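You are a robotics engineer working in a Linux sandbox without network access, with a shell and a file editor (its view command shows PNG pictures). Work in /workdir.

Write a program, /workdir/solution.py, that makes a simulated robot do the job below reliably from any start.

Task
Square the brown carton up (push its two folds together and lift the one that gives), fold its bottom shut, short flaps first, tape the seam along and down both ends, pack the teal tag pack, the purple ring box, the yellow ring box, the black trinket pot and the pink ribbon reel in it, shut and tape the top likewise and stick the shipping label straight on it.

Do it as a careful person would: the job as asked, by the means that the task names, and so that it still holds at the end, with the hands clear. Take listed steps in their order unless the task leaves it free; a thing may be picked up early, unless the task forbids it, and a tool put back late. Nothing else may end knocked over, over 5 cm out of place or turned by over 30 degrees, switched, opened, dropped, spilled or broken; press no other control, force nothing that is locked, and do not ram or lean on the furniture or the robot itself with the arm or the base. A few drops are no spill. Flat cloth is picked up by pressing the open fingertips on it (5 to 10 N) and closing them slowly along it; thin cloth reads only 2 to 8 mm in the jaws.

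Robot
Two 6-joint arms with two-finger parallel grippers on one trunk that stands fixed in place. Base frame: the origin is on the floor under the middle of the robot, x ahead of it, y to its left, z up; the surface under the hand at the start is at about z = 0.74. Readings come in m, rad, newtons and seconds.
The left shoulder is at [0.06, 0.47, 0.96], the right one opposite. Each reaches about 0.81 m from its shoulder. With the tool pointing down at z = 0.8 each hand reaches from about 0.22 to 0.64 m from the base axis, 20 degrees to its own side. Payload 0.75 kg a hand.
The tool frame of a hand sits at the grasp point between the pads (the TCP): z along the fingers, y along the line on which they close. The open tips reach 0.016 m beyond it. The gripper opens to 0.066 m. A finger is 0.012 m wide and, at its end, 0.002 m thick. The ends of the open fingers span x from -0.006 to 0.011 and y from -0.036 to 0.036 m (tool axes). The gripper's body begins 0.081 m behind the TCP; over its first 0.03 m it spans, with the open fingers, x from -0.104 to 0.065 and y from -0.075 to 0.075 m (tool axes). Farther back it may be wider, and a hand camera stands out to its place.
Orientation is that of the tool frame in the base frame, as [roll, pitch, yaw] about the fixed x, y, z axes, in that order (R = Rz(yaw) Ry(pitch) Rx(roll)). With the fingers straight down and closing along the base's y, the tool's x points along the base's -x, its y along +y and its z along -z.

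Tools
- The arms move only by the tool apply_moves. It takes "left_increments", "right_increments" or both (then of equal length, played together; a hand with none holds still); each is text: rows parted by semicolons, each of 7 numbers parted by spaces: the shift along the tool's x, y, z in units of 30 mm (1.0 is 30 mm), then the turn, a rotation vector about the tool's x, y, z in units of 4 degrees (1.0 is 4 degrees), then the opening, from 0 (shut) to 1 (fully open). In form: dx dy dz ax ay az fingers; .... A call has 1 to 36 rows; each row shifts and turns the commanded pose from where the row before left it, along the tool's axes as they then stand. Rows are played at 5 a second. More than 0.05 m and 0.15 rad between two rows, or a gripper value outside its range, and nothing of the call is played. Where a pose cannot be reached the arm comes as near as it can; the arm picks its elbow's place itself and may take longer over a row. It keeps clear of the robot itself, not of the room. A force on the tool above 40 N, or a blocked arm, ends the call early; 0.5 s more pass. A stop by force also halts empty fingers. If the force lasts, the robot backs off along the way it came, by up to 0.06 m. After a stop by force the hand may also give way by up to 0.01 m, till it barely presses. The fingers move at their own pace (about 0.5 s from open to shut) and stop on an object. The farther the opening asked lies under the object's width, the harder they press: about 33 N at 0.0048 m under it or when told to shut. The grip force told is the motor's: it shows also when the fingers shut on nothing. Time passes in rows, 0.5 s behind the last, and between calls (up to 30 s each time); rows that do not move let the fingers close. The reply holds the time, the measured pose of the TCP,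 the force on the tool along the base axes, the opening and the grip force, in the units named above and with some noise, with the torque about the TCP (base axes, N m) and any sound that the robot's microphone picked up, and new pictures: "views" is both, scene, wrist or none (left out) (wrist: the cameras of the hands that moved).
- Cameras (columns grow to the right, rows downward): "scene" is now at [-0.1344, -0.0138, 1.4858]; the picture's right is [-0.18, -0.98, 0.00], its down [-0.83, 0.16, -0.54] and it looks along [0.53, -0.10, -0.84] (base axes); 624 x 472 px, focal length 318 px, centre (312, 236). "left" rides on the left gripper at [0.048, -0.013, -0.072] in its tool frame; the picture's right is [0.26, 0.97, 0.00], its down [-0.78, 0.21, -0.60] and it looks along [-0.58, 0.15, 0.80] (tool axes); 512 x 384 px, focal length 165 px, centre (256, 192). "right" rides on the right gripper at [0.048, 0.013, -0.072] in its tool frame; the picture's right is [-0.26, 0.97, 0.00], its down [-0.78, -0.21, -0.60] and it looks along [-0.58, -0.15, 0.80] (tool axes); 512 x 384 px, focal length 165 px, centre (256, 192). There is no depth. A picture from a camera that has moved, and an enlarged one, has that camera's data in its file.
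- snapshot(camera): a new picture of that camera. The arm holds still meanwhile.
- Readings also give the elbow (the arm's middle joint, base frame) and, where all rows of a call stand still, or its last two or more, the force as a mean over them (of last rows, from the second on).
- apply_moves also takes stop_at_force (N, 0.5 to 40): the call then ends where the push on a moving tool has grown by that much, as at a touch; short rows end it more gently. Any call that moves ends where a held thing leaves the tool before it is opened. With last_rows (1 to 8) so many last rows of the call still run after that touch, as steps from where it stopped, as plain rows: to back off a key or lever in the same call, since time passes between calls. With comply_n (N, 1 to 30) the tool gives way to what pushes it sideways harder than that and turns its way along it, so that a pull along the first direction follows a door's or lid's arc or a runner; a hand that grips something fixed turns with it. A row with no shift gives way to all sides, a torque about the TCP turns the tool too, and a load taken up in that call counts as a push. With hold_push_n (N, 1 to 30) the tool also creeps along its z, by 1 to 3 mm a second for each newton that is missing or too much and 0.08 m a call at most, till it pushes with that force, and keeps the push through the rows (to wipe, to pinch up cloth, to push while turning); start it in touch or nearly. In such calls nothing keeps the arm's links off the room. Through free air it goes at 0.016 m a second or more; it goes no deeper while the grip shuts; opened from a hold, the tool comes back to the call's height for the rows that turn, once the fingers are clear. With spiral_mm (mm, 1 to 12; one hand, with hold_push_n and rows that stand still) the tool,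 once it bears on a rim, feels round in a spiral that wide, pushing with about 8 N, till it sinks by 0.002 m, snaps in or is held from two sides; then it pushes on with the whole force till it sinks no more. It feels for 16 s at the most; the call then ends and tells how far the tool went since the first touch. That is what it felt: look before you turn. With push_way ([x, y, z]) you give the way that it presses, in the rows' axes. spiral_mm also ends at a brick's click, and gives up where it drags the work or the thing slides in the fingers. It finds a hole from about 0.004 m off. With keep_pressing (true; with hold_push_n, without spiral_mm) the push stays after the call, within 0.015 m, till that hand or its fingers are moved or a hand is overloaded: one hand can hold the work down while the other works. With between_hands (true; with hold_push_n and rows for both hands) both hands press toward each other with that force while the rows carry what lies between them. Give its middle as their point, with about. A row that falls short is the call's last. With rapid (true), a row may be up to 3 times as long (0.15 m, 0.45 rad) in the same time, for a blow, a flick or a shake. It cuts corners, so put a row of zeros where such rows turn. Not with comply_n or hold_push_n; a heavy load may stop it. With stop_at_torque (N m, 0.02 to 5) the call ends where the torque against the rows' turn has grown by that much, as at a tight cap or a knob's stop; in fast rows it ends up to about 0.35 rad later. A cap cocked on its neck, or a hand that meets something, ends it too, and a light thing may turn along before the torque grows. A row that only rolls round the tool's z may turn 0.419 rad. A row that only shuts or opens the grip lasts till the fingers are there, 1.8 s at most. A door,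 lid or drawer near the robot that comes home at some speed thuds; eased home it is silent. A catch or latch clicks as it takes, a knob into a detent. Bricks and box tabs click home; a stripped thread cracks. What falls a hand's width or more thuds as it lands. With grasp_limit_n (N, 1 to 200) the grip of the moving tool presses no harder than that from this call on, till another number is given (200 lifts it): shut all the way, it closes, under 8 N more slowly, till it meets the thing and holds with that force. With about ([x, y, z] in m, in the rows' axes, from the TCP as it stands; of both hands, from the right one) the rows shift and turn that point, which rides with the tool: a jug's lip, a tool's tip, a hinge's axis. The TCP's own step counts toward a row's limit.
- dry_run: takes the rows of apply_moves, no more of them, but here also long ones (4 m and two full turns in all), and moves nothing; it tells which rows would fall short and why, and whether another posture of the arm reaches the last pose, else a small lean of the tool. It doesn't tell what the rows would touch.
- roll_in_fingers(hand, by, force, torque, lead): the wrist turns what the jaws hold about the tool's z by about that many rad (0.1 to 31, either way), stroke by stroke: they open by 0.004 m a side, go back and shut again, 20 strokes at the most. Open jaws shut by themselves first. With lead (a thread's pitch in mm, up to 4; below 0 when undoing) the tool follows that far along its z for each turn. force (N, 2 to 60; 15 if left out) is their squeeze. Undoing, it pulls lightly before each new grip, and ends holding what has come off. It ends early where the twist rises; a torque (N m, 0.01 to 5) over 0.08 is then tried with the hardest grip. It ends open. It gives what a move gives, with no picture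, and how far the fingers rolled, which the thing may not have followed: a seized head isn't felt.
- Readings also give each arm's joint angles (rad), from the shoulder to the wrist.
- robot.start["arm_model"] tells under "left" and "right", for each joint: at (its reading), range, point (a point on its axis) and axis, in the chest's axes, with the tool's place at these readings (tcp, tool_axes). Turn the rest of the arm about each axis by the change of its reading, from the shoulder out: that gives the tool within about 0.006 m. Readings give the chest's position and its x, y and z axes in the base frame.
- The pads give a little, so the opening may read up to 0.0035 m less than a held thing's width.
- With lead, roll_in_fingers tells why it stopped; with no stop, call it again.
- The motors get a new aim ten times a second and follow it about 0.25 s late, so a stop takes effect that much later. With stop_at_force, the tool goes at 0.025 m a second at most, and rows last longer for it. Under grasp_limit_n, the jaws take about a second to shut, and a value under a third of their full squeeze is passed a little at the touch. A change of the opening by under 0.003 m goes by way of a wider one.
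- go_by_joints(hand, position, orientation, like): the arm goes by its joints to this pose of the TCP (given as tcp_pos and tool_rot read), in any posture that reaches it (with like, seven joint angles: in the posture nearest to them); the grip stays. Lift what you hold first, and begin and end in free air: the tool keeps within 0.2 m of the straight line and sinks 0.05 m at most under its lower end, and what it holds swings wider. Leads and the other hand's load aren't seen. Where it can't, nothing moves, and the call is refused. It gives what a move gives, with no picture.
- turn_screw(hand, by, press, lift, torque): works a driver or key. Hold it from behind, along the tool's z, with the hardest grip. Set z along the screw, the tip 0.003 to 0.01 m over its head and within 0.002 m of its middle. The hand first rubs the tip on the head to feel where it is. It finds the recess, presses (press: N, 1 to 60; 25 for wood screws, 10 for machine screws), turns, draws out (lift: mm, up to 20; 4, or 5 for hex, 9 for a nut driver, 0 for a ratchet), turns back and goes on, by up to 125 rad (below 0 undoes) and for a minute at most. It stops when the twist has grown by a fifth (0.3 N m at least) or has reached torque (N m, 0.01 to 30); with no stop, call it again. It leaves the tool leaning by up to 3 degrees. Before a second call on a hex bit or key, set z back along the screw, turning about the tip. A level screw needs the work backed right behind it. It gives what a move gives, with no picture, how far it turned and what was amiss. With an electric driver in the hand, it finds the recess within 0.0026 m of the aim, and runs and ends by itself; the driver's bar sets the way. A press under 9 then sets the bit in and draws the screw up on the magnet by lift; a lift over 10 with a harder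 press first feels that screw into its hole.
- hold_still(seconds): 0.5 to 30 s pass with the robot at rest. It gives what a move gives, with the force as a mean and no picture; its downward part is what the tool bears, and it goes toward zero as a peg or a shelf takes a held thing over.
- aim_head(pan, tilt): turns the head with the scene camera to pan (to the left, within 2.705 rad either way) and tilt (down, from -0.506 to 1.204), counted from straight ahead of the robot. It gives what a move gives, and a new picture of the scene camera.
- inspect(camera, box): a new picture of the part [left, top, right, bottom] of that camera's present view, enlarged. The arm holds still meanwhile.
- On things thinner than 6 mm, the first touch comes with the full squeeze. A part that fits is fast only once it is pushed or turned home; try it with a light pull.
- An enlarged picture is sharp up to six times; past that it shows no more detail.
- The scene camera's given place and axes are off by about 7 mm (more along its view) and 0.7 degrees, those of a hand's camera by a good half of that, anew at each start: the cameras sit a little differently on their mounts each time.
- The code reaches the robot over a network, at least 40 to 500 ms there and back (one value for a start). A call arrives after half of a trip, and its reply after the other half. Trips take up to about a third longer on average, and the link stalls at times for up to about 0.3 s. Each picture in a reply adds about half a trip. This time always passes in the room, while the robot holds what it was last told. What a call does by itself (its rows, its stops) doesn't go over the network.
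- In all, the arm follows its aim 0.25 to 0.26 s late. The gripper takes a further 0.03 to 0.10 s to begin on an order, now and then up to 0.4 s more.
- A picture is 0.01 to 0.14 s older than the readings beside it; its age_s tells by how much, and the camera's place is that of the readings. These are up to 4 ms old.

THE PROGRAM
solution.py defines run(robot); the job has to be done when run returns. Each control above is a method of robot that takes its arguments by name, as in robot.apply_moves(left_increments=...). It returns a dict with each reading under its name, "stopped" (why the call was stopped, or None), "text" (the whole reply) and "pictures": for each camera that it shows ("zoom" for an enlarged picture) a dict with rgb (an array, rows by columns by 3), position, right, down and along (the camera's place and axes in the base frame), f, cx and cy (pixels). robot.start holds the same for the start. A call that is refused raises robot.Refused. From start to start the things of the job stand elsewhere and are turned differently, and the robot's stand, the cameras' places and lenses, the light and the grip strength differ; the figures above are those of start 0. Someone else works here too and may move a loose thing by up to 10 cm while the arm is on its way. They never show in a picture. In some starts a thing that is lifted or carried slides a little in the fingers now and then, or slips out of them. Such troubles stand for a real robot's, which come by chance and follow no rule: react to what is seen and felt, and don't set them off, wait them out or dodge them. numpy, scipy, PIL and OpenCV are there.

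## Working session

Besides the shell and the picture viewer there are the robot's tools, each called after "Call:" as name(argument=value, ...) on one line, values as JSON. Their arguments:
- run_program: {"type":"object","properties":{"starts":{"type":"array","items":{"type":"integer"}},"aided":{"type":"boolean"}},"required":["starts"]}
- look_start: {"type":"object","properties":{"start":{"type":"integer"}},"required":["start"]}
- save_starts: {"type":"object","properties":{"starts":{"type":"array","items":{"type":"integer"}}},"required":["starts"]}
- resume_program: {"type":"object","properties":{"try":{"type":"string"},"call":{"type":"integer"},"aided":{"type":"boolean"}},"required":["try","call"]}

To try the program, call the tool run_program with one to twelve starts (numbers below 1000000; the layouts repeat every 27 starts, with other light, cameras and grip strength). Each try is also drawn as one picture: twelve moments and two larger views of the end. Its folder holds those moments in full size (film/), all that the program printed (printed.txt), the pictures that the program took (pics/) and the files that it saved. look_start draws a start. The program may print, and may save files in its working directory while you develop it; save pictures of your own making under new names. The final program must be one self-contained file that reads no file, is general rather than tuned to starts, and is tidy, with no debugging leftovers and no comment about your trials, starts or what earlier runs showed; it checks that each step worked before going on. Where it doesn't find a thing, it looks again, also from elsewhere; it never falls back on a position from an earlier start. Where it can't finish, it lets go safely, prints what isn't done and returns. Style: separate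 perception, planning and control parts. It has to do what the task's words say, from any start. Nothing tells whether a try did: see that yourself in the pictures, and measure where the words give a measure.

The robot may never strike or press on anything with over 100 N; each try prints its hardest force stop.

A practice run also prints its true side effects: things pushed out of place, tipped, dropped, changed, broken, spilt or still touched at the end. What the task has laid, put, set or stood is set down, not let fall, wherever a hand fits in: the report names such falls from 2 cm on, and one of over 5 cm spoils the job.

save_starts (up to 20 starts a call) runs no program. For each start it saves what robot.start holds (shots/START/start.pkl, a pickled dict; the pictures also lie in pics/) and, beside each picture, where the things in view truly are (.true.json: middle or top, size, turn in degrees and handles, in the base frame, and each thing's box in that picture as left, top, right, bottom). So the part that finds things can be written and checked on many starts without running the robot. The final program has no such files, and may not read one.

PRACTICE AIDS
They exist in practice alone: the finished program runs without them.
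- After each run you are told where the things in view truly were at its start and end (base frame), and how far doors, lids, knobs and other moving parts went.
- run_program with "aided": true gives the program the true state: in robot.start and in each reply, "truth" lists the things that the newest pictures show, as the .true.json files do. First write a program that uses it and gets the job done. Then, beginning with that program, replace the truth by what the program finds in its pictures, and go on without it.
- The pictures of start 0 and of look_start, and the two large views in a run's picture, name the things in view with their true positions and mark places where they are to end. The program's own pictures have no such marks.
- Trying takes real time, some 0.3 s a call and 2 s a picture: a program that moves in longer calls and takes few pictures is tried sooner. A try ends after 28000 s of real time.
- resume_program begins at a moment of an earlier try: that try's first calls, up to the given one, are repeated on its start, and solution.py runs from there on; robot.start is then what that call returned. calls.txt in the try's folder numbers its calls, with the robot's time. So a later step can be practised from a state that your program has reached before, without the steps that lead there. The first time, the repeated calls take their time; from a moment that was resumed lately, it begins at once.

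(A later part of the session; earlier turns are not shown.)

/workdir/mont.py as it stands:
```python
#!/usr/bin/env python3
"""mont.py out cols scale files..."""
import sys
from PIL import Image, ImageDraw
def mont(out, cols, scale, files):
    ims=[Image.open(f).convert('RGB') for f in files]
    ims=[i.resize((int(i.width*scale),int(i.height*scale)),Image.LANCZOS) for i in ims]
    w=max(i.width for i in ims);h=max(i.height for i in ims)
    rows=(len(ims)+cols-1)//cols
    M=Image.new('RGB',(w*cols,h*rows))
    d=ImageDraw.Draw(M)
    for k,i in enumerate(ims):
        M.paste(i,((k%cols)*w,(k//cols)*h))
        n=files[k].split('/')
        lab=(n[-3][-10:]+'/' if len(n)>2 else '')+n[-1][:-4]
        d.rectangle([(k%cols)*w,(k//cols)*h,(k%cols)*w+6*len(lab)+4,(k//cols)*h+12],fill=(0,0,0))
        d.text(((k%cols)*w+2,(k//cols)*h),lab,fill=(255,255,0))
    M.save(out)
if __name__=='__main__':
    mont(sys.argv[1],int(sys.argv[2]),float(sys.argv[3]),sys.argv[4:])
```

View /workdir/tmp/a.png

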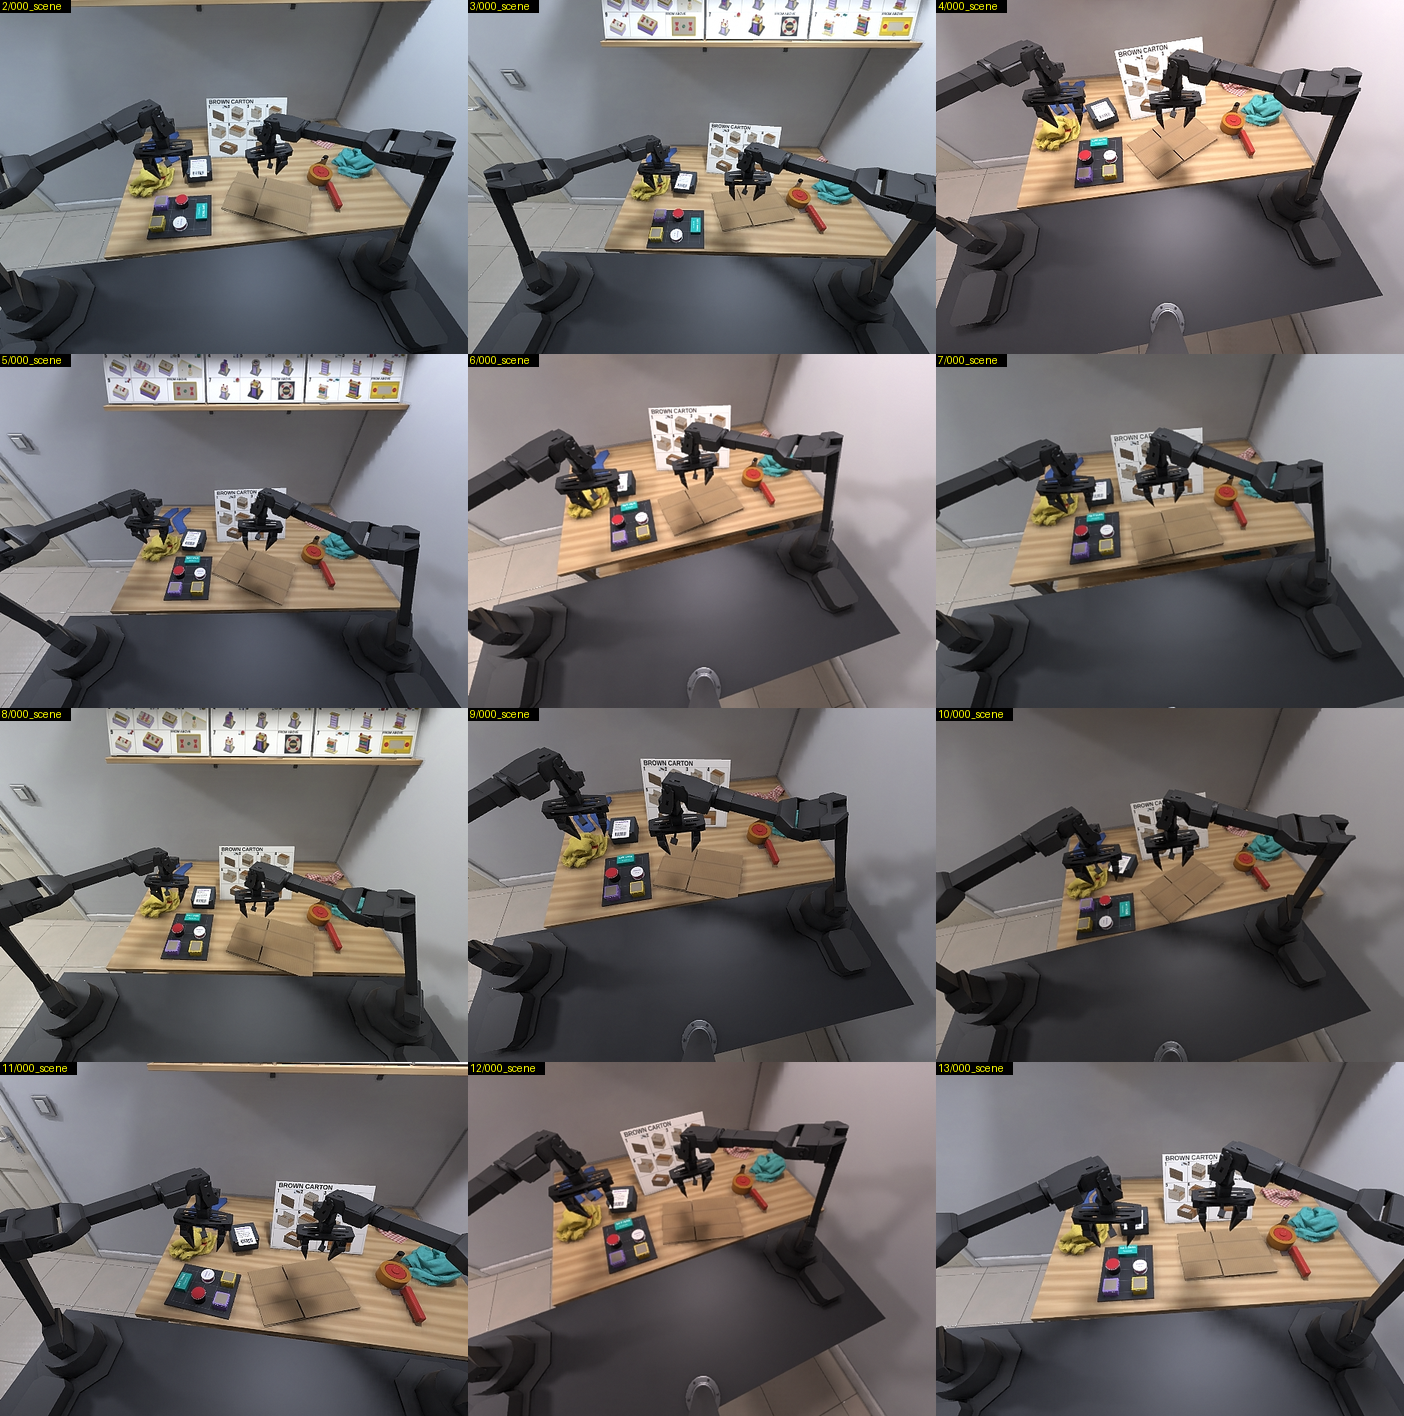

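```bash
cd /workdir; python3 - <<'EOF'
import json
for s in range(14):
    T={}
    for c in ('scene','left','right'):
        for t in json.load(open(f'/workdir/shots/{s}/pics/000_{c}.true.json'))['things']: T.setdefault(t['name'],t)
    f=lambda n:(T[n].get('centre',T[n].get('top'))[:3],T[n]['yaw']) if n in T else None
    print(s,'carton',f('brown carton'),f('brown carton inside'),'board',f('black work board'),'label',f('shipping label'), [n for n in T if not n.startswith('brown') and n not in ('teal tag pack','purple ring box','yellow ring box','black trinket pot','pink ribbon reel','shipping label','black work board')])
EOF
cat > solution.py <<'EOF'
import numpy as np
def zoom(robot,cam,pic,P,r):
    d=np.array(P)-pic['position']; z=d@pic['along']
    u=pic['cx']+pic['f']*(d@pic['right'])/z; v=pic['cy']+pic['f']*(d@pic['down'])/z
    h=pic['f']*r/z
    H,W=pic['rgb'].shape[:2]
    box=[int(max(0,u-h*1.33)),int(max(0,v-h)),int(min(W,u+h*1.33)),int(min(H,v+h))]
    return robot.inspect(camera=cam,box=box)
def run(robot):
    r=robot.go_by_joints(hand='right',position=[0.15,-0.55,1.10],orientation=[3.1416,0,3.1416])
    r=robot.go_by_joints(hand='left',position=[0.25,0.35,1.10],orientation=[3.1416,0,3.1416])
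    r=robot.aim_head(pan=-0.5,tilt=0.7)
    p=r['pictures']['scene']
    zoom(robot,'scene',p,[0.52,-0.50,0.77],0.13)
    for pos,ori in (([0.55,-0.5,0.93],[3.1416,0,3.1416]),([0.50,-0.40,0.90],[3.1416,0,2.0]),([0.62,-0.38,0.88],[3.1416,0,1.57]),([0.62,-0.48,0.90],[3.1416,0.0,3.1416]),([0.50,-0.62,0.92],[3.1416,0,-1.9])):
        try:
            r=robot.go_by_joints(hand='right',position=pos,orientation=ori)
        except robot.Refused as e:
            print(e); continue
        r=robot.snapshot(camera='right')
        zoom(robot,'right',r['pictures']['right'],[0.55,-0.5,0.77],0.12)
EOF
```

```text
0 carton ([0.386, -0.152, 0.742], -96.0) ([0.346, -0.148, 0.818], -96.0) board ([0.404, 0.112, 0.744], -90.0) label ([0.627, 0.111, 0.815], -84.0) []
1 carton ([0.441, -0.111, 0.742], -62.0) ([0.406, -0.13, 0.818], -62.0) board ([0.447, 0.158, 0.744], -90.0) label ([0.657, 0.11, 0.815], -68.0) []
2 carton None ([0.423, -0.145, 0.818], -116.0) board ([0.381, 0.154, 0.744], 177.0) label ([0.59, 0.075, 0.815], -90.0) []
3 carton ([0.469, -0.17, 0.742], -78.0) ([0.43, -0.178, 0.818], -78.0) board ([0.342, 0.122, 0.744], -179.0) label ([0.584, 0.111, 0.815], -96.0) ['label feeder', 'yellow t-shirt']
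4 carton ([0.434, -0.064, 0.742], -61.0) ([0.4, -0.083, 0.818], -61.0) board ([0.41, 0.21, 0.744], -91.0) label ([0.644, 0.182, 0.815], -69.0) []
5 carton ([0.475, -0.043, 0.742], -119.0) ([0.441, -0.024, 0.818], -119.0) board ([0.404, 0.212, 0.744], -90.0) label ([0.597, 0.226, 0.815], -97.0) ['yellow t-shirt']
6 carton None ([0.43, -0.107, 0.818], -80.0) board ([0.454, 0.162, 0.744], -90.0) label ([0.663, 0.187, 0.815], -96.0) []
7 carton ([0.419, -0.052, 0.742], -85.0) ([0.379, -0.055, 0.818], -85.0) board ([0.454, 0.212, 0.744], -90.0) label ([0.66, 0.194, 0.815], -89.0) []
8 carton ([0.396, -0.107, 0.742], -109.0) ([0.359, -0.094, 0.818], -109.0) board ([0.4, 0.211, 0.744], -91.0) label ([0.59, 0.169, 0.815], -91.0) []
9 carton ([0.412, -0.042, 0.742], -113.0) ([0.376, -0.026, 0.818], -113.0) board ([0.404, 0.212, 0.744], -90.0) label ([0.637, 0.219, 0.815], -94.0) []
10 carton ([0.37, -0.15, 0.742], -64.0) ([0.334, -0.168, 0.818], -64.0) board ([0.332, 0.168, 0.744], 176.0) label ([0.57, 0.075, 0.815], -117.0) []
11 carton ([0.394, -0.102, 0.742], -71.0) ([0.356, -0.115, 0.818], -71.0) board None label ([0.618, 0.066, 0.815], -72.0) []
12 carton None ([0.385, -0.151, 0.818], -105.0) board ([0.404, 0.112, 0.744], -90.0) label ([0.607, 0.096, 0.815], -106.0) []
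13 carton None ([0.432, -0.21, 0.818], -88.0) board ([0.404, 0.112, 0.744], -90.0) label ([0.618, 0.087, 0.815], -90.0) []
```

Call:
run_program(starts=[0])

```text
start 0: the program ran to its end; ended at 16 s after 19 calls; force stops 0; side effects: none; picture: runs/004_start0/film.png
truly, at the start (base frame, m): brown carton middle [0.386, -0.152, 0.742], turned -96.0 degrees; teal tag pack middle [0.49, 0.112, 0.76], turned -90.0 degrees; brown carton inside top [0.346, -0.148, 0.818], turned -96.0 degrees; purple ring box middle [0.319, 0.162, 0.768], turned -90.0 degrees; yellow ring box middle [0.319, 0.062, 0.768], turned -90.0 degrees; black trinket pot middle [0.406, 0.162, 0.771], turned -90.0 degrees; pink ribbon reel middle [0.406, 0.062, 0.761], turned -90.0 degrees; shipping label middle [0.627, 0.111, 0.815], turned -84.0 degrees; black work board middle [0.404, 0.112, 0.744], turned -90.0 degrees; brown carton left wall middle [0.389, -0.117, 0.748], turned to 2.0 degrees (shut 90.0, open 0.0); brown carton back wall middle [0.37, -0.301, 0.751], turned to 178.0 degrees (shut 90.0, open 0.0); brown carton front bottom flap middle [0.302, -0.143, 0.742], turned to 0.0 degrees (shut 90.0, open 0.0); brown carton left bottom flap middle [0.31, -0.109, 0.748], turned to 0.0 degrees (shut 90.0, open 0.0); brown carton back bottom flap middle [0.286, -0.292, 0.751], turned to 0.0 degrees (shut 90.0, open 0.0); brown carton front top flap middle [0.469, -0.161, 0.742], turned to 0.0 degrees (shut 90.0, open 0.0); brown carton left top flap middle [0.469, -0.126, 0.748], turned to 0.0 degrees (shut 90.0, open 0.0)
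truly, at the end (base frame, m): brown carton middle [0.386, -0.152, 0.742], turned -96.0 degrees; teal tag pack middle [0.49, 0.112, 0.76], turned -90.0 degrees; brown carton inside top [0.346, -0.148, 0.818], turned -96.0 degrees; purple ring box middle [0.319, 0.162, 0.768], turned -90.0 degrees; yellow ring box middle [0.319, 0.062, 0.768], turned -90.0 degrees; black trinket pot middle [0.406, 0.162, 0.771], turned -90.0 degrees; pink ribbon reel middle [0.406, 0.062, 0.761], turned -90.0 degrees; shipping label middle [0.627, 0.111, 0.815], turned -84.0 degrees; red tape gun middle [0.499, -0.544, 0.769], turned 0.0 degrees; teal t-shirt middle [0.591, -0.717, 0.771]; brown carton back top flap middle [0.453, -0.31, 0.751], turned to 0.0 degrees (shut 90.0, open 0.0); brown carton back wall middle [0.37, -0.301, 0.751], turned to 178.0 degrees (shut 90.0, open 0.0); checked lining cloth middle [0.834, -0.702, 0.754]; brown carton right bottom flap middle [0.287, -0.328, 0.744], turned to -0.0 degrees (shut 90.0, open 0.0); brown carton back bottom flap middle [0.286, -0.292, 0.751], turned to 0.0 degrees (shut 90.0, open 0.0)
truly, parts that move: brown carton left wall turns from 90 (shut) to 0 (open) degrees: 2 at the start, 2 to 2 on the way, 2 at the end; brown carton back wall turns from 90 (shut) to 0 (open) degrees: 178 at the start, 178 to 178 on the way, 178 at the end; brown carton front bottom flap turns from 90 (shut) to 0 (open) degrees: 0 at the start, 0 to 0 on the way, 0 at the end; brown carton left bottom flap turns from 90 (shut) to 0 (open) degrees: 0 at the start, 0 to 0 on the way, 0 at the end; brown carton back bottom flap turns from 90 (shut) to 0 (open) degrees: 0 at the start, 0 to 0 on the way, 0 at the end; brown carton front top flap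 turns from 90 (shut) to 0 (open) degrees: 0 at the start, 0 to 0 on the way, 0 at the end; brown carton left top flap turns from 90 (shut) to 0 (open) degrees: 0 at the start, 0 to 0 on the way, 0 at the end; brown carton back top flap turns from 90 (shut) to 0 (open) degrees: 0 at the start, 0 to 0 on the way, 0 at the end
```

```bash
cd /workdir; P=runs/004_start0/pics; cat runs/004_start0/printed.txt; ./mont.py tmp/a.png 2 1 $P/*_zoom.png; python3 - <<'EOF'
import json
for s in range(14):
    for c in ('scene','left','right'):
        for t in json.load(open(f'/workdir/shots/{s}/pics/000_{c}.true.json'))['things']:
            if t['name'] in ('label feeder','red tape gun'): print(s,t)
EOF
```

```text
3 {'name': 'label feeder', 'centre': [0.61, 0.108, 0.777], 'size': [0.12, 0.118, 0.075], 'yaw': -96.0, 'tilt': 0, 'foot_top_z': [0.74, 0.815], 'box': [274, 227, 306, 259]}
3 {'name': 'label feeder', 'centre': [0.61, 0.108, 0.777], 'size': [0.12, 0.118, 0.075], 'yaw': -96.0, 'tilt': 0, 'foot_top_z': [0.74, 0.815], 'box': [179, 183, 246, 248]}
3 {'name': 'label feeder', 'centre': [0.61, 0.108, 0.777], 'size': [0.12, 0.118, 0.075], 'yaw': -96.0, 'tilt': 0, 'foot_top_z': [0.74, 0.815], 'box': [396, 218, 444, 233]}
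```

View /workdir/tmp/a.png

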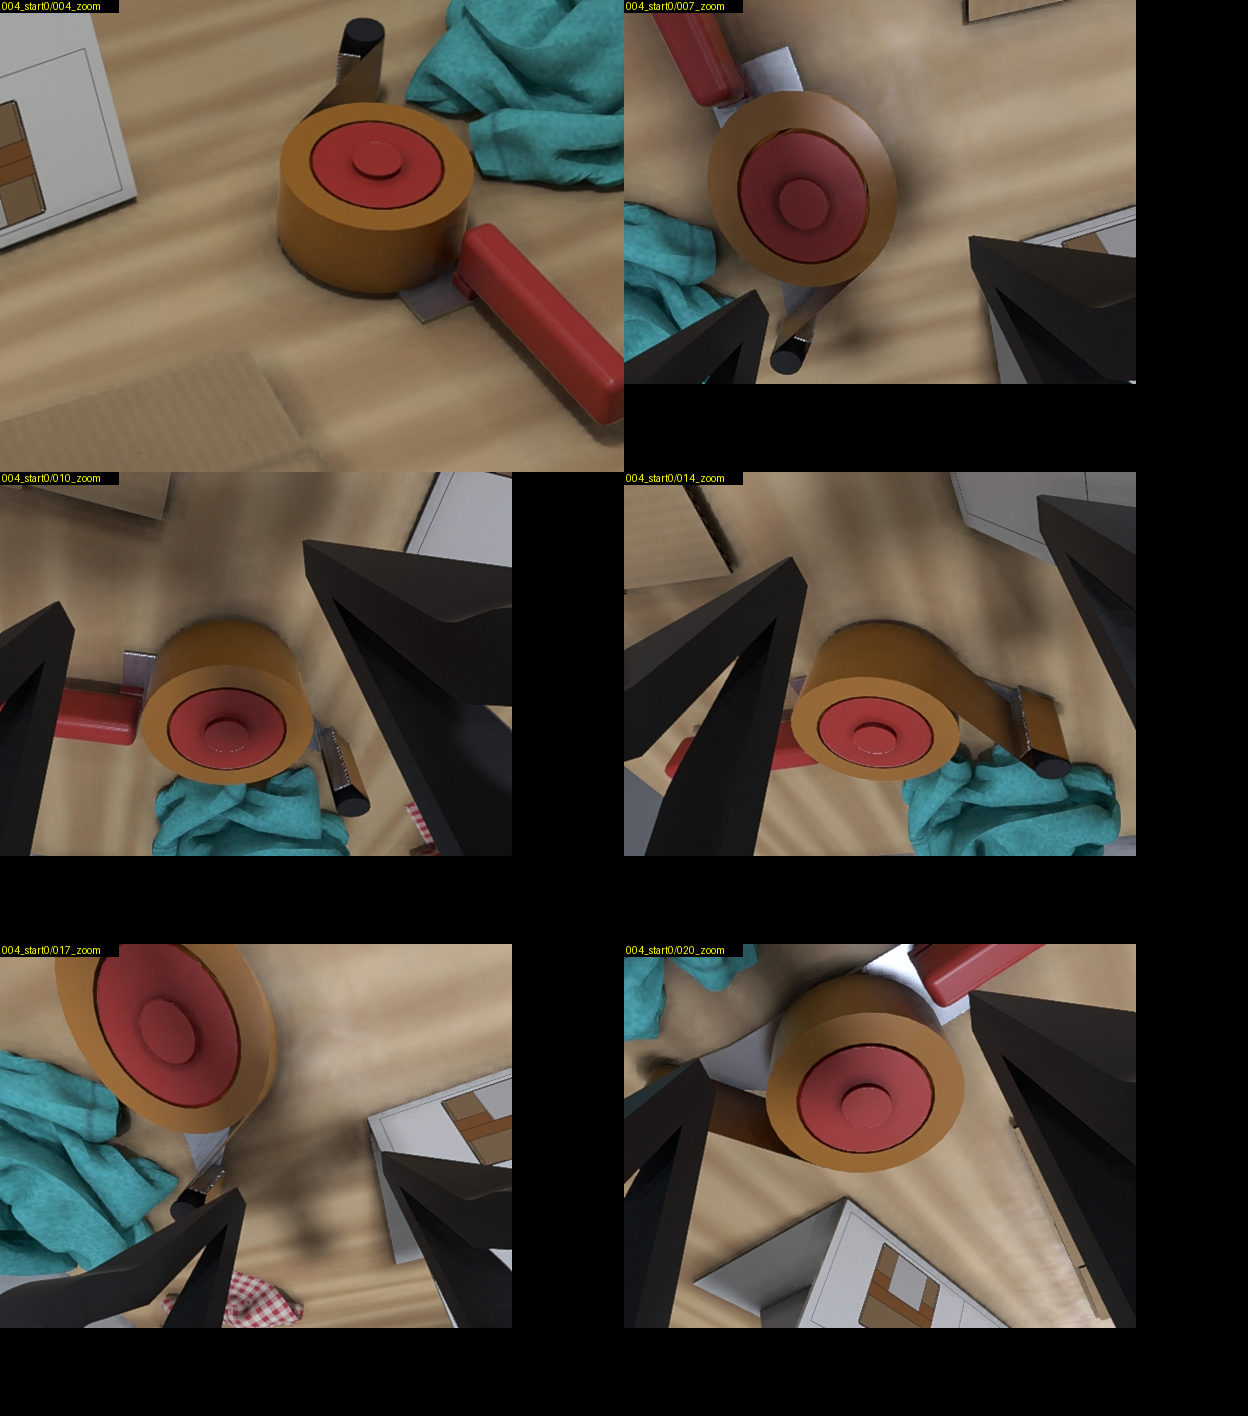

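```bash
cd /workdir; mkdir -p src exp
cat > exp/e1.py <<'EOF'
import numpy as np, time
def run(robot):
    t=time.time()
    print(robot.dry_run(right_increments='0 0 1 0 0 0 1; 0 0 30 0 0 0 1'))
    for k in range(4):
        r=robot.apply_moves(right_increments='0 0 0 0 0 0 1',views='none'); print(r['time'],r['right_tcp_pos'],r['right_tool_rot'],time.time()-t)
    for k in range(3):
        for s in (1,-1):
            r=robot.apply_moves(right_increments=';'.join(['0 0 %f 0 0 0 1'%s]*3),views='none'); print(r['time'],r['right_tcp_pos'],r['right_tool_rot'],r['right_ft_force'],time.time()-t)
    for k in range(2):
        for s in (1,-1):
            r=robot.apply_moves(right_increments=';'.join(['0 %f 0 0 0 0 1'%s]*3),views='none'); print(r['time'],r['right_tcp_pos'],r['right_tool_rot'],r['right_ft_force'],time.time()-t)
    print(robot.dry_run(right_increments='0 0 0 0 0 0 1')['text'])
    r=robot.hold_still(seconds=10); print(r['time'],r['right_tcp_pos'],time.time()-t)
    r=robot.go_by_joints(hand='right',position=[0.40,-0.53,1.0],orientation=[3.1416,0,3.1416])
    r=robot.snapshot(camera='right')
    print([x for x in r['truth'] if 'tape' in x['name']], r.keys(),time.time()-t)
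    r=robot.go_by_joints(hand='right',position=[0.15,-0.55,1.10],orientation=[3.1416,0,3.1416])
    for pan,tilt in ((-0.5,0.7),(0,1.2),(-0.7,1.0),(0.7,1.0)):
        r=robot.aim_head(pan=pan,tilt=tilt); p=r['pictures']['scene']; print(r['head pan, tilt'],p['position'],p['along'],time.time()-t)
    print([x for x in r['truth'] if 'carton' not in x['name']])
    r=robot.go_by_joints(hand='right',position=[0.25,-0.15,0.95],orientation=[3.1416,0,3.1416])
    r=robot.snapshot(camera='right')
    r=robot.go_by_joints(hand='right',position=[0.35,-0.25,0.92],orientation=[3.1416,0,0.5])
    r=robot.snapshot(camera='right')
    r=robot.go_by_joints(hand='right',position=[0.35,-0.25,0.92],orientation=[3.1416,0,3.1416])
    for x in (0.25,0.2,0.15,0.1):
        print(x,robot.dry_run(right_increments='%f 0 0 0 0 0 1;'%((0.35-x)/0.03)+';'.join(['0 0 0.5 0 0 0 1']*12))['text'])
EOF
cp exp/e1.py solution.py
```

```text
(no output)
```

Call:
run_program(starts=[0], aided=true)

```text
start 0: the program ran to its end; ended at 46 s after 33 calls; force stops 0; side effects: none; picture: runs/005_start0/film.png
truly, at the start (base frame, m): brown carton middle [0.386, -0.152, 0.742], turned -96.0 degrees; teal tag pack middle [0.49, 0.112, 0.76], turned -90.0 degrees; brown carton inside top [0.346, -0.148, 0.818], turned -96.0 degrees; purple ring box middle [0.319, 0.162, 0.768], turned -90.0 degrees; yellow ring box middle [0.319, 0.062, 0.768], turned -90.0 degrees; black trinket pot middle [0.406, 0.162, 0.771], turned -90.0 degrees; pink ribbon reel middle [0.406, 0.062, 0.761], turned -90.0 degrees; shipping label middle [0.627, 0.111, 0.815], turned -84.0 degrees; black work board middle [0.404, 0.112, 0.744], turned -90.0 degrees; brown carton left wall middle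 [0.389, -0.117, 0.748], turned to 2.0 degrees (shut 90.0, open 0.0); brown carton back wall middle [0.37, -0.301, 0.751], turned to 178.0 degrees (shut 90.0, open 0.0); brown carton front bottom flap middle [0.302, -0.143, 0.742], turned to 0.0 degrees (shut 90.0, open 0.0); brown carton left bottom flap middle [0.31, -0.109, 0.748], turned to 0.0 degrees (shut 90.0, open 0.0); brown carton back bottom flap middle [0.286, -0.292, 0.751], turned to 0.0 degrees (shut 90.0, open 0.0); brown carton front top flap middle [0.469, -0.161, 0.742], turned to 0.0 degrees (shut 90.0, open 0.0); brown carton left top flap middle [0.469, -0.126, 0.748], turned to 0.0 degrees (shut 90.0, open 0.0)
truly, at the end (base frame, m): brown carton middle [0.386, -0.152, 0.742], turned -96.0 degrees; teal tag pack middle [0.49, 0.112, 0.76], turned -90.0 degrees; brown carton inside top [0.346, -0.148, 0.818], turned -96.0 degrees; purple ring box middle [0.319, 0.162, 0.768], turned -90.0 degrees; yellow ring box middle [0.319, 0.062, 0.768], turned -90.0 degrees; black trinket pot middle [0.406, 0.162, 0.771], turned -90.0 degrees; pink ribbon reel middle [0.406, 0.062, 0.761], turned -90.0 degrees; shipping label middle [0.627, 0.111, 0.815], turned -84.0 degrees; brown carton back wall middle [0.37, -0.301, 0.751], turned to 178.0 degrees (shut 90.0, open 0.0); brown carton back bottom flap middle [0.286, -0.292, 0.751], turned to 0.0 degrees (shut 90.0, open 0.0); brown carton back top flap middle [0.453, -0.31, 0.751], turned to 0.0 degrees (shut 90.0, open 0.0); brown carton front bottom flap middle [0.302, -0.143, 0.742], turned to 0.0 degrees (shut 90.0, open 0.0); brown carton left wall middle [0.389, -0.117, 0.748], turned to 2.0 degrees (shut 90.0, open 0.0); brown carton left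 bottom flap middle [0.31, -0.109, 0.748], turned to 0.0 degrees (shut 90.0, open 0.0); brown carton front top flap middle [0.469, -0.161, 0.742], turned to 0.0 degrees (shut 90.0, open 0.0); brown carton left top flap middle [0.469, -0.126, 0.748], turned to 0.0 degrees (shut 90.0, open 0.0)
truly, parts that move: brown carton left wall turns from 90 (shut) to 0 (open) degrees: 2 at the start, 2 to 2 on the way, 2 at the end; brown carton back wall turns from 90 (shut) to 0 (open) degrees: 178 at the start, 178 to 178 on the way, 178 at the end; brown carton front bottom flap turns from 90 (shut) to 0 (open) degrees: 0 at the start, 0 to 0 on the way, 0 at the end; brown carton left bottom flap turns from 90 (shut) to 0 (open) degrees: 0 at the start, 0 to 0 on the way, 0 at the end; brown carton back bottom flap turns from 90 (shut) to 0 (open) degrees: 0 at the start, 0 to 0 on the way, 0 at the end; brown carton front top flap turns from 90 (shut) to 0 (open) degrees: 0 at the start, 0 to 0 on the way, 0 at the end; brown carton left top flap turns from 90 (shut) to 0 (open) degrees: 0 at the start, 0 to 0 on the way, 0 at the end; brown carton back top flap turns from 90 (shut) to 0 (open) degrees: 0 at the start, 0 to 0 on the way, 0 at the end
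.74, 0.798], 'handles': [[0.406, -0.562, 0.769]]}] dict_keys(['stopped', 'text', 'taken', 'truth', 'pictures']) 33.722925424575806
[-0.499, 0.702] [-0.1271 -0.0437  1.5107] [ 0.6701 -0.366  -0.6458] 38.13187789916992
[-0.002, 1.199] [-1.4810e-01 -1.0000e-04  1.4727e+00] [ 3.635e-01 -3.000e-04 -9.316e-01] 40.60634756088257
[-0.698, 1.0] [-0.1503 -0.0477  1.4859] [ 0.4137 -0.3474 -0.8415] 43.249290466308594
[0.698, 1.0] [-0.1503  0.0476  1.4859] [ 0.4139  0.3474 -0.8414] 46.17674922943115
[{'name': 'teal tag pack', 'centre': [0.49, 0.112, 0.76], 'size': [0.075, 0.045, 0.024], 'yaw': -90.0, 'tilt': 0, 'foot_top_z': [0.748, 0.772]}, {'name': 'purple ring box', 'centre': [0.319, 0.162, 0.768], 'size': [0.051, 0.051, 0.04], 'yaw': -90.0, 'tilt': 0, 'foot_top_z': [0.748, 0.788]}, {'name': 'yellow ring box', 'centre': [0.319, 0.062, 0.768], 'size': [0.051, 0.051, 0.04], 'yaw': -90.0, 'tilt': 0, 'foot_top_z': [0.748, 0.788]}, {'name': 'black trinket pot', 'centre': [0.406, 0.162, 0.771], 'size': [0.049, 0.049, 0.046], 'yaw': -90.0, 'tilt': 0, 'foot_top_z': [0.748, 0.794]}, {'name': 'pink ribbon reel', 'centre': [0.406, 0.062, 0.761], 'size': [0.052, 0.052, 0.026], 'yaw': -90.0, 'tilt': 0, 'foot_top_z': [0.748, 0.774]}, {'name': 'shipping label', 'centre': [0.627, 0.111, 0.815], 'size': [0.076, 0.114, 0.0], 'yaw': -84.0, 'tilt': 0, 'foot_top_z': [0.814, 0.816]}, {'name': 'black work board', 'centre': [0.404, 0.112, 0.744], 'size': [0.2, 0.25, 0.008], 'yaw': -90.0, 'tilt': 0, 'foot_top_z': [0.74, 0.748]}, {'name': 'yellow t-shirt', 'centre': [0.586, 0.3, 0.773], 'corners': [[0.493, 0.32, 0.758], [0.664, 0.205, 0.751], [0.691, 0.276, 0.743], [0.581, 0.411, 0.748]], 'top_z': 0.854}, {'name': 'label feeder', 'centre': [0.653, 0.113, 0.777], 'size': [0.12, 0.118, 0.075], 'yaw': -84.0,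 'tilt': 0, 'foot_top_z': [0.74, 0.815]}]
0.25 every row is in reach
0.2 right hand would fall short: row 10, 11, 12, 13 (row 10: the arm would meet the robot's body; short by 0.01 m and 0.0 rad; no clear posture reaches the last pose from here; it does with the tool turned by [0.0, 0.524, 0.0] rad about the base axes)
0.15 right hand would fall short: row 6, 7, 8, 9, 10, 11, 12, 13 (row 6: the arm would meet the robot's body; short by 0.009 m and 0.0 rad; no clear posture reaches the last pose from here)
0.1 right hand would fall short: row 6, 7, 8, 9, 10, 11, 12, 13 (row 6: the arm would meet the robot's body; short by 0.008 m and 0.0 rad; no clear posture reaches the last pose from here)
```

```bash
cd /workdir; head -n 21 runs/005_start0/printed.txt | cut -c1-420; P=runs/005_start0/pics; ls $P | grep png;  ./mont.py tmp/a.png 3 0.8 $P/0[1-9]*.png
```

```text
{'stopped': None, 'text': 'right hand would fall short: row 2 (row 2: joint 2 at its end (1 is at the shoulder); short by 0.431 m and 0.0 rad; no clear posture reaches the last pose from here)', 'right hand would fall short': 'row 2 (row 2: joint 2 at its end (1 is at the shoulder); short by 0.431 m and 0.0 rad; no clear posture reaches the last pose from here)', 'truth': [{'name': 'brown carton', 'centre': [0.386, -
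0.9 [0.3695, -0.1959, 1.0215] [-3.128, -0.012, -3.136] 1.2809808254241943
1.7 [0.3695, -0.1959, 1.0214] [-3.128, -0.012, -3.136] 2.187986135482788
2.4 [0.3695, -0.1959, 1.0214] [-3.128, -0.012, -3.136] 3.107895612716675
3.2 [0.3695, -0.1959, 1.0214] [-3.128, -0.012, -3.136] 4.019840478897095
4.4 [0.3699, -0.1962, 0.938] [-3.137, -0.003, -3.138] [-0.3, 0.2, 1.5] 5.527472972869873
5.6 [0.3683, -0.1968, 1.0122] [-3.115, -0.028, -3.136] [0.3, -0.2, -1.7] 6.951746940612793
6.7 [0.3696, -0.1964, 0.9382] [-3.137, -0.003, -3.138] [1.0, 0.0, 2.1] 8.842015504837036
7.9 [0.369, -0.1961, 1.0131] [-3.115, -0.028, -3.136] [-0.7, -0.1, -2.2] 10.232710838317871
9.1 [0.3698, -0.1962, 0.9381] [-3.136, -0.004, -3.138] [1.5, 1.1, 1.6] 11.507638454437256
10.3 [0.3684, -0.1964, 1.0127] [-3.114, -0.03, -3.137] [-0.8, 0.5, -1.0] 12.898183107376099
11.4 [0.3681, -0.1086, 1.0201] [-3.123, -0.014, -3.135] [-3.5, -4.1, -1.8] 14.381247282028198
12.6 [0.3701, -0.1923, 1.0187] [-3.124, -0.019, -3.14] [4.7, 3.4, 1.3] 16.42246150970459
13.8 [0.3672, -0.1086, 1.0196] [-3.124, -0.014, -3.134] [-3.7, -4.3, -1.3] 17.960508584976196
15.0 [0.3707, -0.1933, 1.0178] [-3.124, -0.019, -3.14] [3.3, 3.4, 1.1] 19.602223873138428
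every row is in reach
25.6 [0.3695, -0.1945, 1.0173] 30.219269514083862
[{'name': 'red tape gun', 'centre': [0.499, -0.544, 0.769], 'size': [0.307, 0.125, 0.058], 'yaw': 0.0, 'tilt': 0, 'foot_top_z': [0.74, 0.798], 'handles': [[0.406, -0.562, 0.769]]}] dict_keys(['stopped', 'text', 'taken', 'truth', 'pictures']) 33.722925424575806
[-0.499, 0.702] [-0.1271 -0.0437  1.5107] [ 0.6701 -0.366  -0.6458] 38.13187789916992
[-0.002, 1.199] [-1.4810e-01 -1.0000e-04  1.4727e+00] [ 3.635e-01 -3.000e-04 -9.316e-01] 40.60634756088257
[-0.698, 1.0] [-0.1503 -0.0477  1.4859] [ 0.4137 -0.3474 -0.8415] 43.249290466308594
000_left.png
000_right.png
000_scene.png
022_right.png
024_scene.png
025_scene.png
026_scene.png
027_scene.png
029_right.png
032_right.png
```

View /workdir/tmp/a.png

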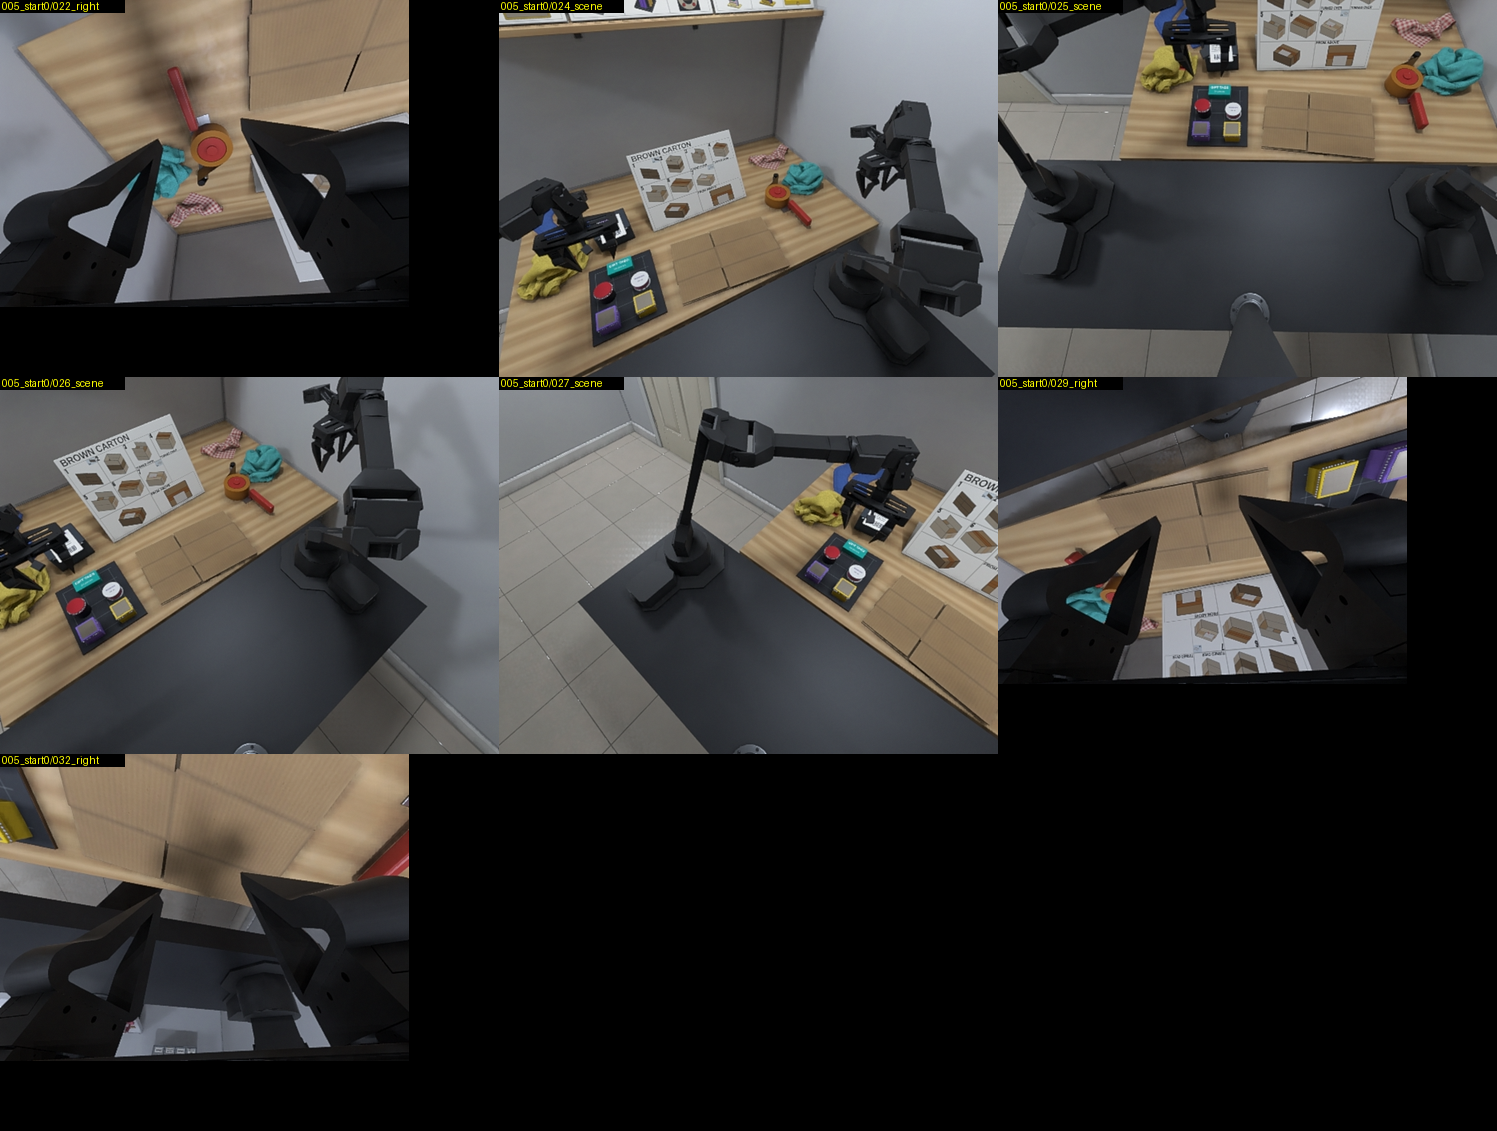

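```bash
cd /workdir; cat > vt.py <<'EOF'
import json,numpy as np,cv2
from PIL import Image
def load(path):
    d=json.load(open(path[:-4]+'.json'))
    d={k:(np.array(v) if isinstance(v,list) else v) for k,v in d.items()}
    d['rgb']=np.array(Image.open(path).convert('RGB'))
    return d
def proj(p,P):
    d=np.asarray(P,float)-p['position']; z=d@p['along']
    return np.stack([p['cx']+p['f']*(d@p['right'])/z,p['cy']+p['f']*(d@p['down'])/z],-1)
def ray(p,u,v):
    return p['along']+p['right']*(u-p['cx'])/p['f']+p['down']*(v-p['cy'])/p['f']
def onz(p,u,v,z):
    r=ray(p,u,v); return p['position']+r*(z-p['position'][2])/r[2]
def ortho(p,z,x0,x1,y0,y1,res=0.0005,grid=0.02):
    xs=np.arange(x1,x0,-res); ys=np.arange(y1,y0,-res)
    Y,X=np.meshgrid(ys,xs); uv=proj(p,np.stack([X,Y,np.full_like(X,z)],-1)).astype(np.float32)
    im=cv2.remap(p['rgb'],uv[...,0]-.5,uv[...,1]-.5,cv2.INTER_CUBIC)
    if grid:
        for x in np.arange(np.ceil(x0/grid)*grid,x1,grid):
            for y in np.arange(np.ceil(y0/grid)*grid,y1,grid):
                cv2.circle(im,(int(round((y1-y)/res)),int(round((x1-x)/res))),1,(0,255,0),-1)
            cv2.putText(im,'%.2f'%x,(0,int((x1-x)/res)+3),0,0.35,(255,255,0))
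        for y in np.arange(np.ceil(y0/grid/2)*grid*2,y1,grid*2):
            cv2.putText(im,'%.2f'%y,(int((y1-y)/res)-15,10),0,0.35,(255,255,0))
    return im
def save(path,im): Image.fromarray(im).save(path)
EOF
python3 - <<'EOF'
from vt import *
p=load('runs/004_start0/pics/004_zoom.png')
a=[ortho(p,z,0.32,0.70,-0.63,-0.43) for z in (0.795,0.744)]
p=load('runs/004_start0/pics/007_zoom.png')
a+=[ortho(p,z,0.32,0.70,-0.63,-0.43) for z in (0.795,)]
save('tmp/a.png',np.hstack(a))
EOF
```

```text
(no output)
```

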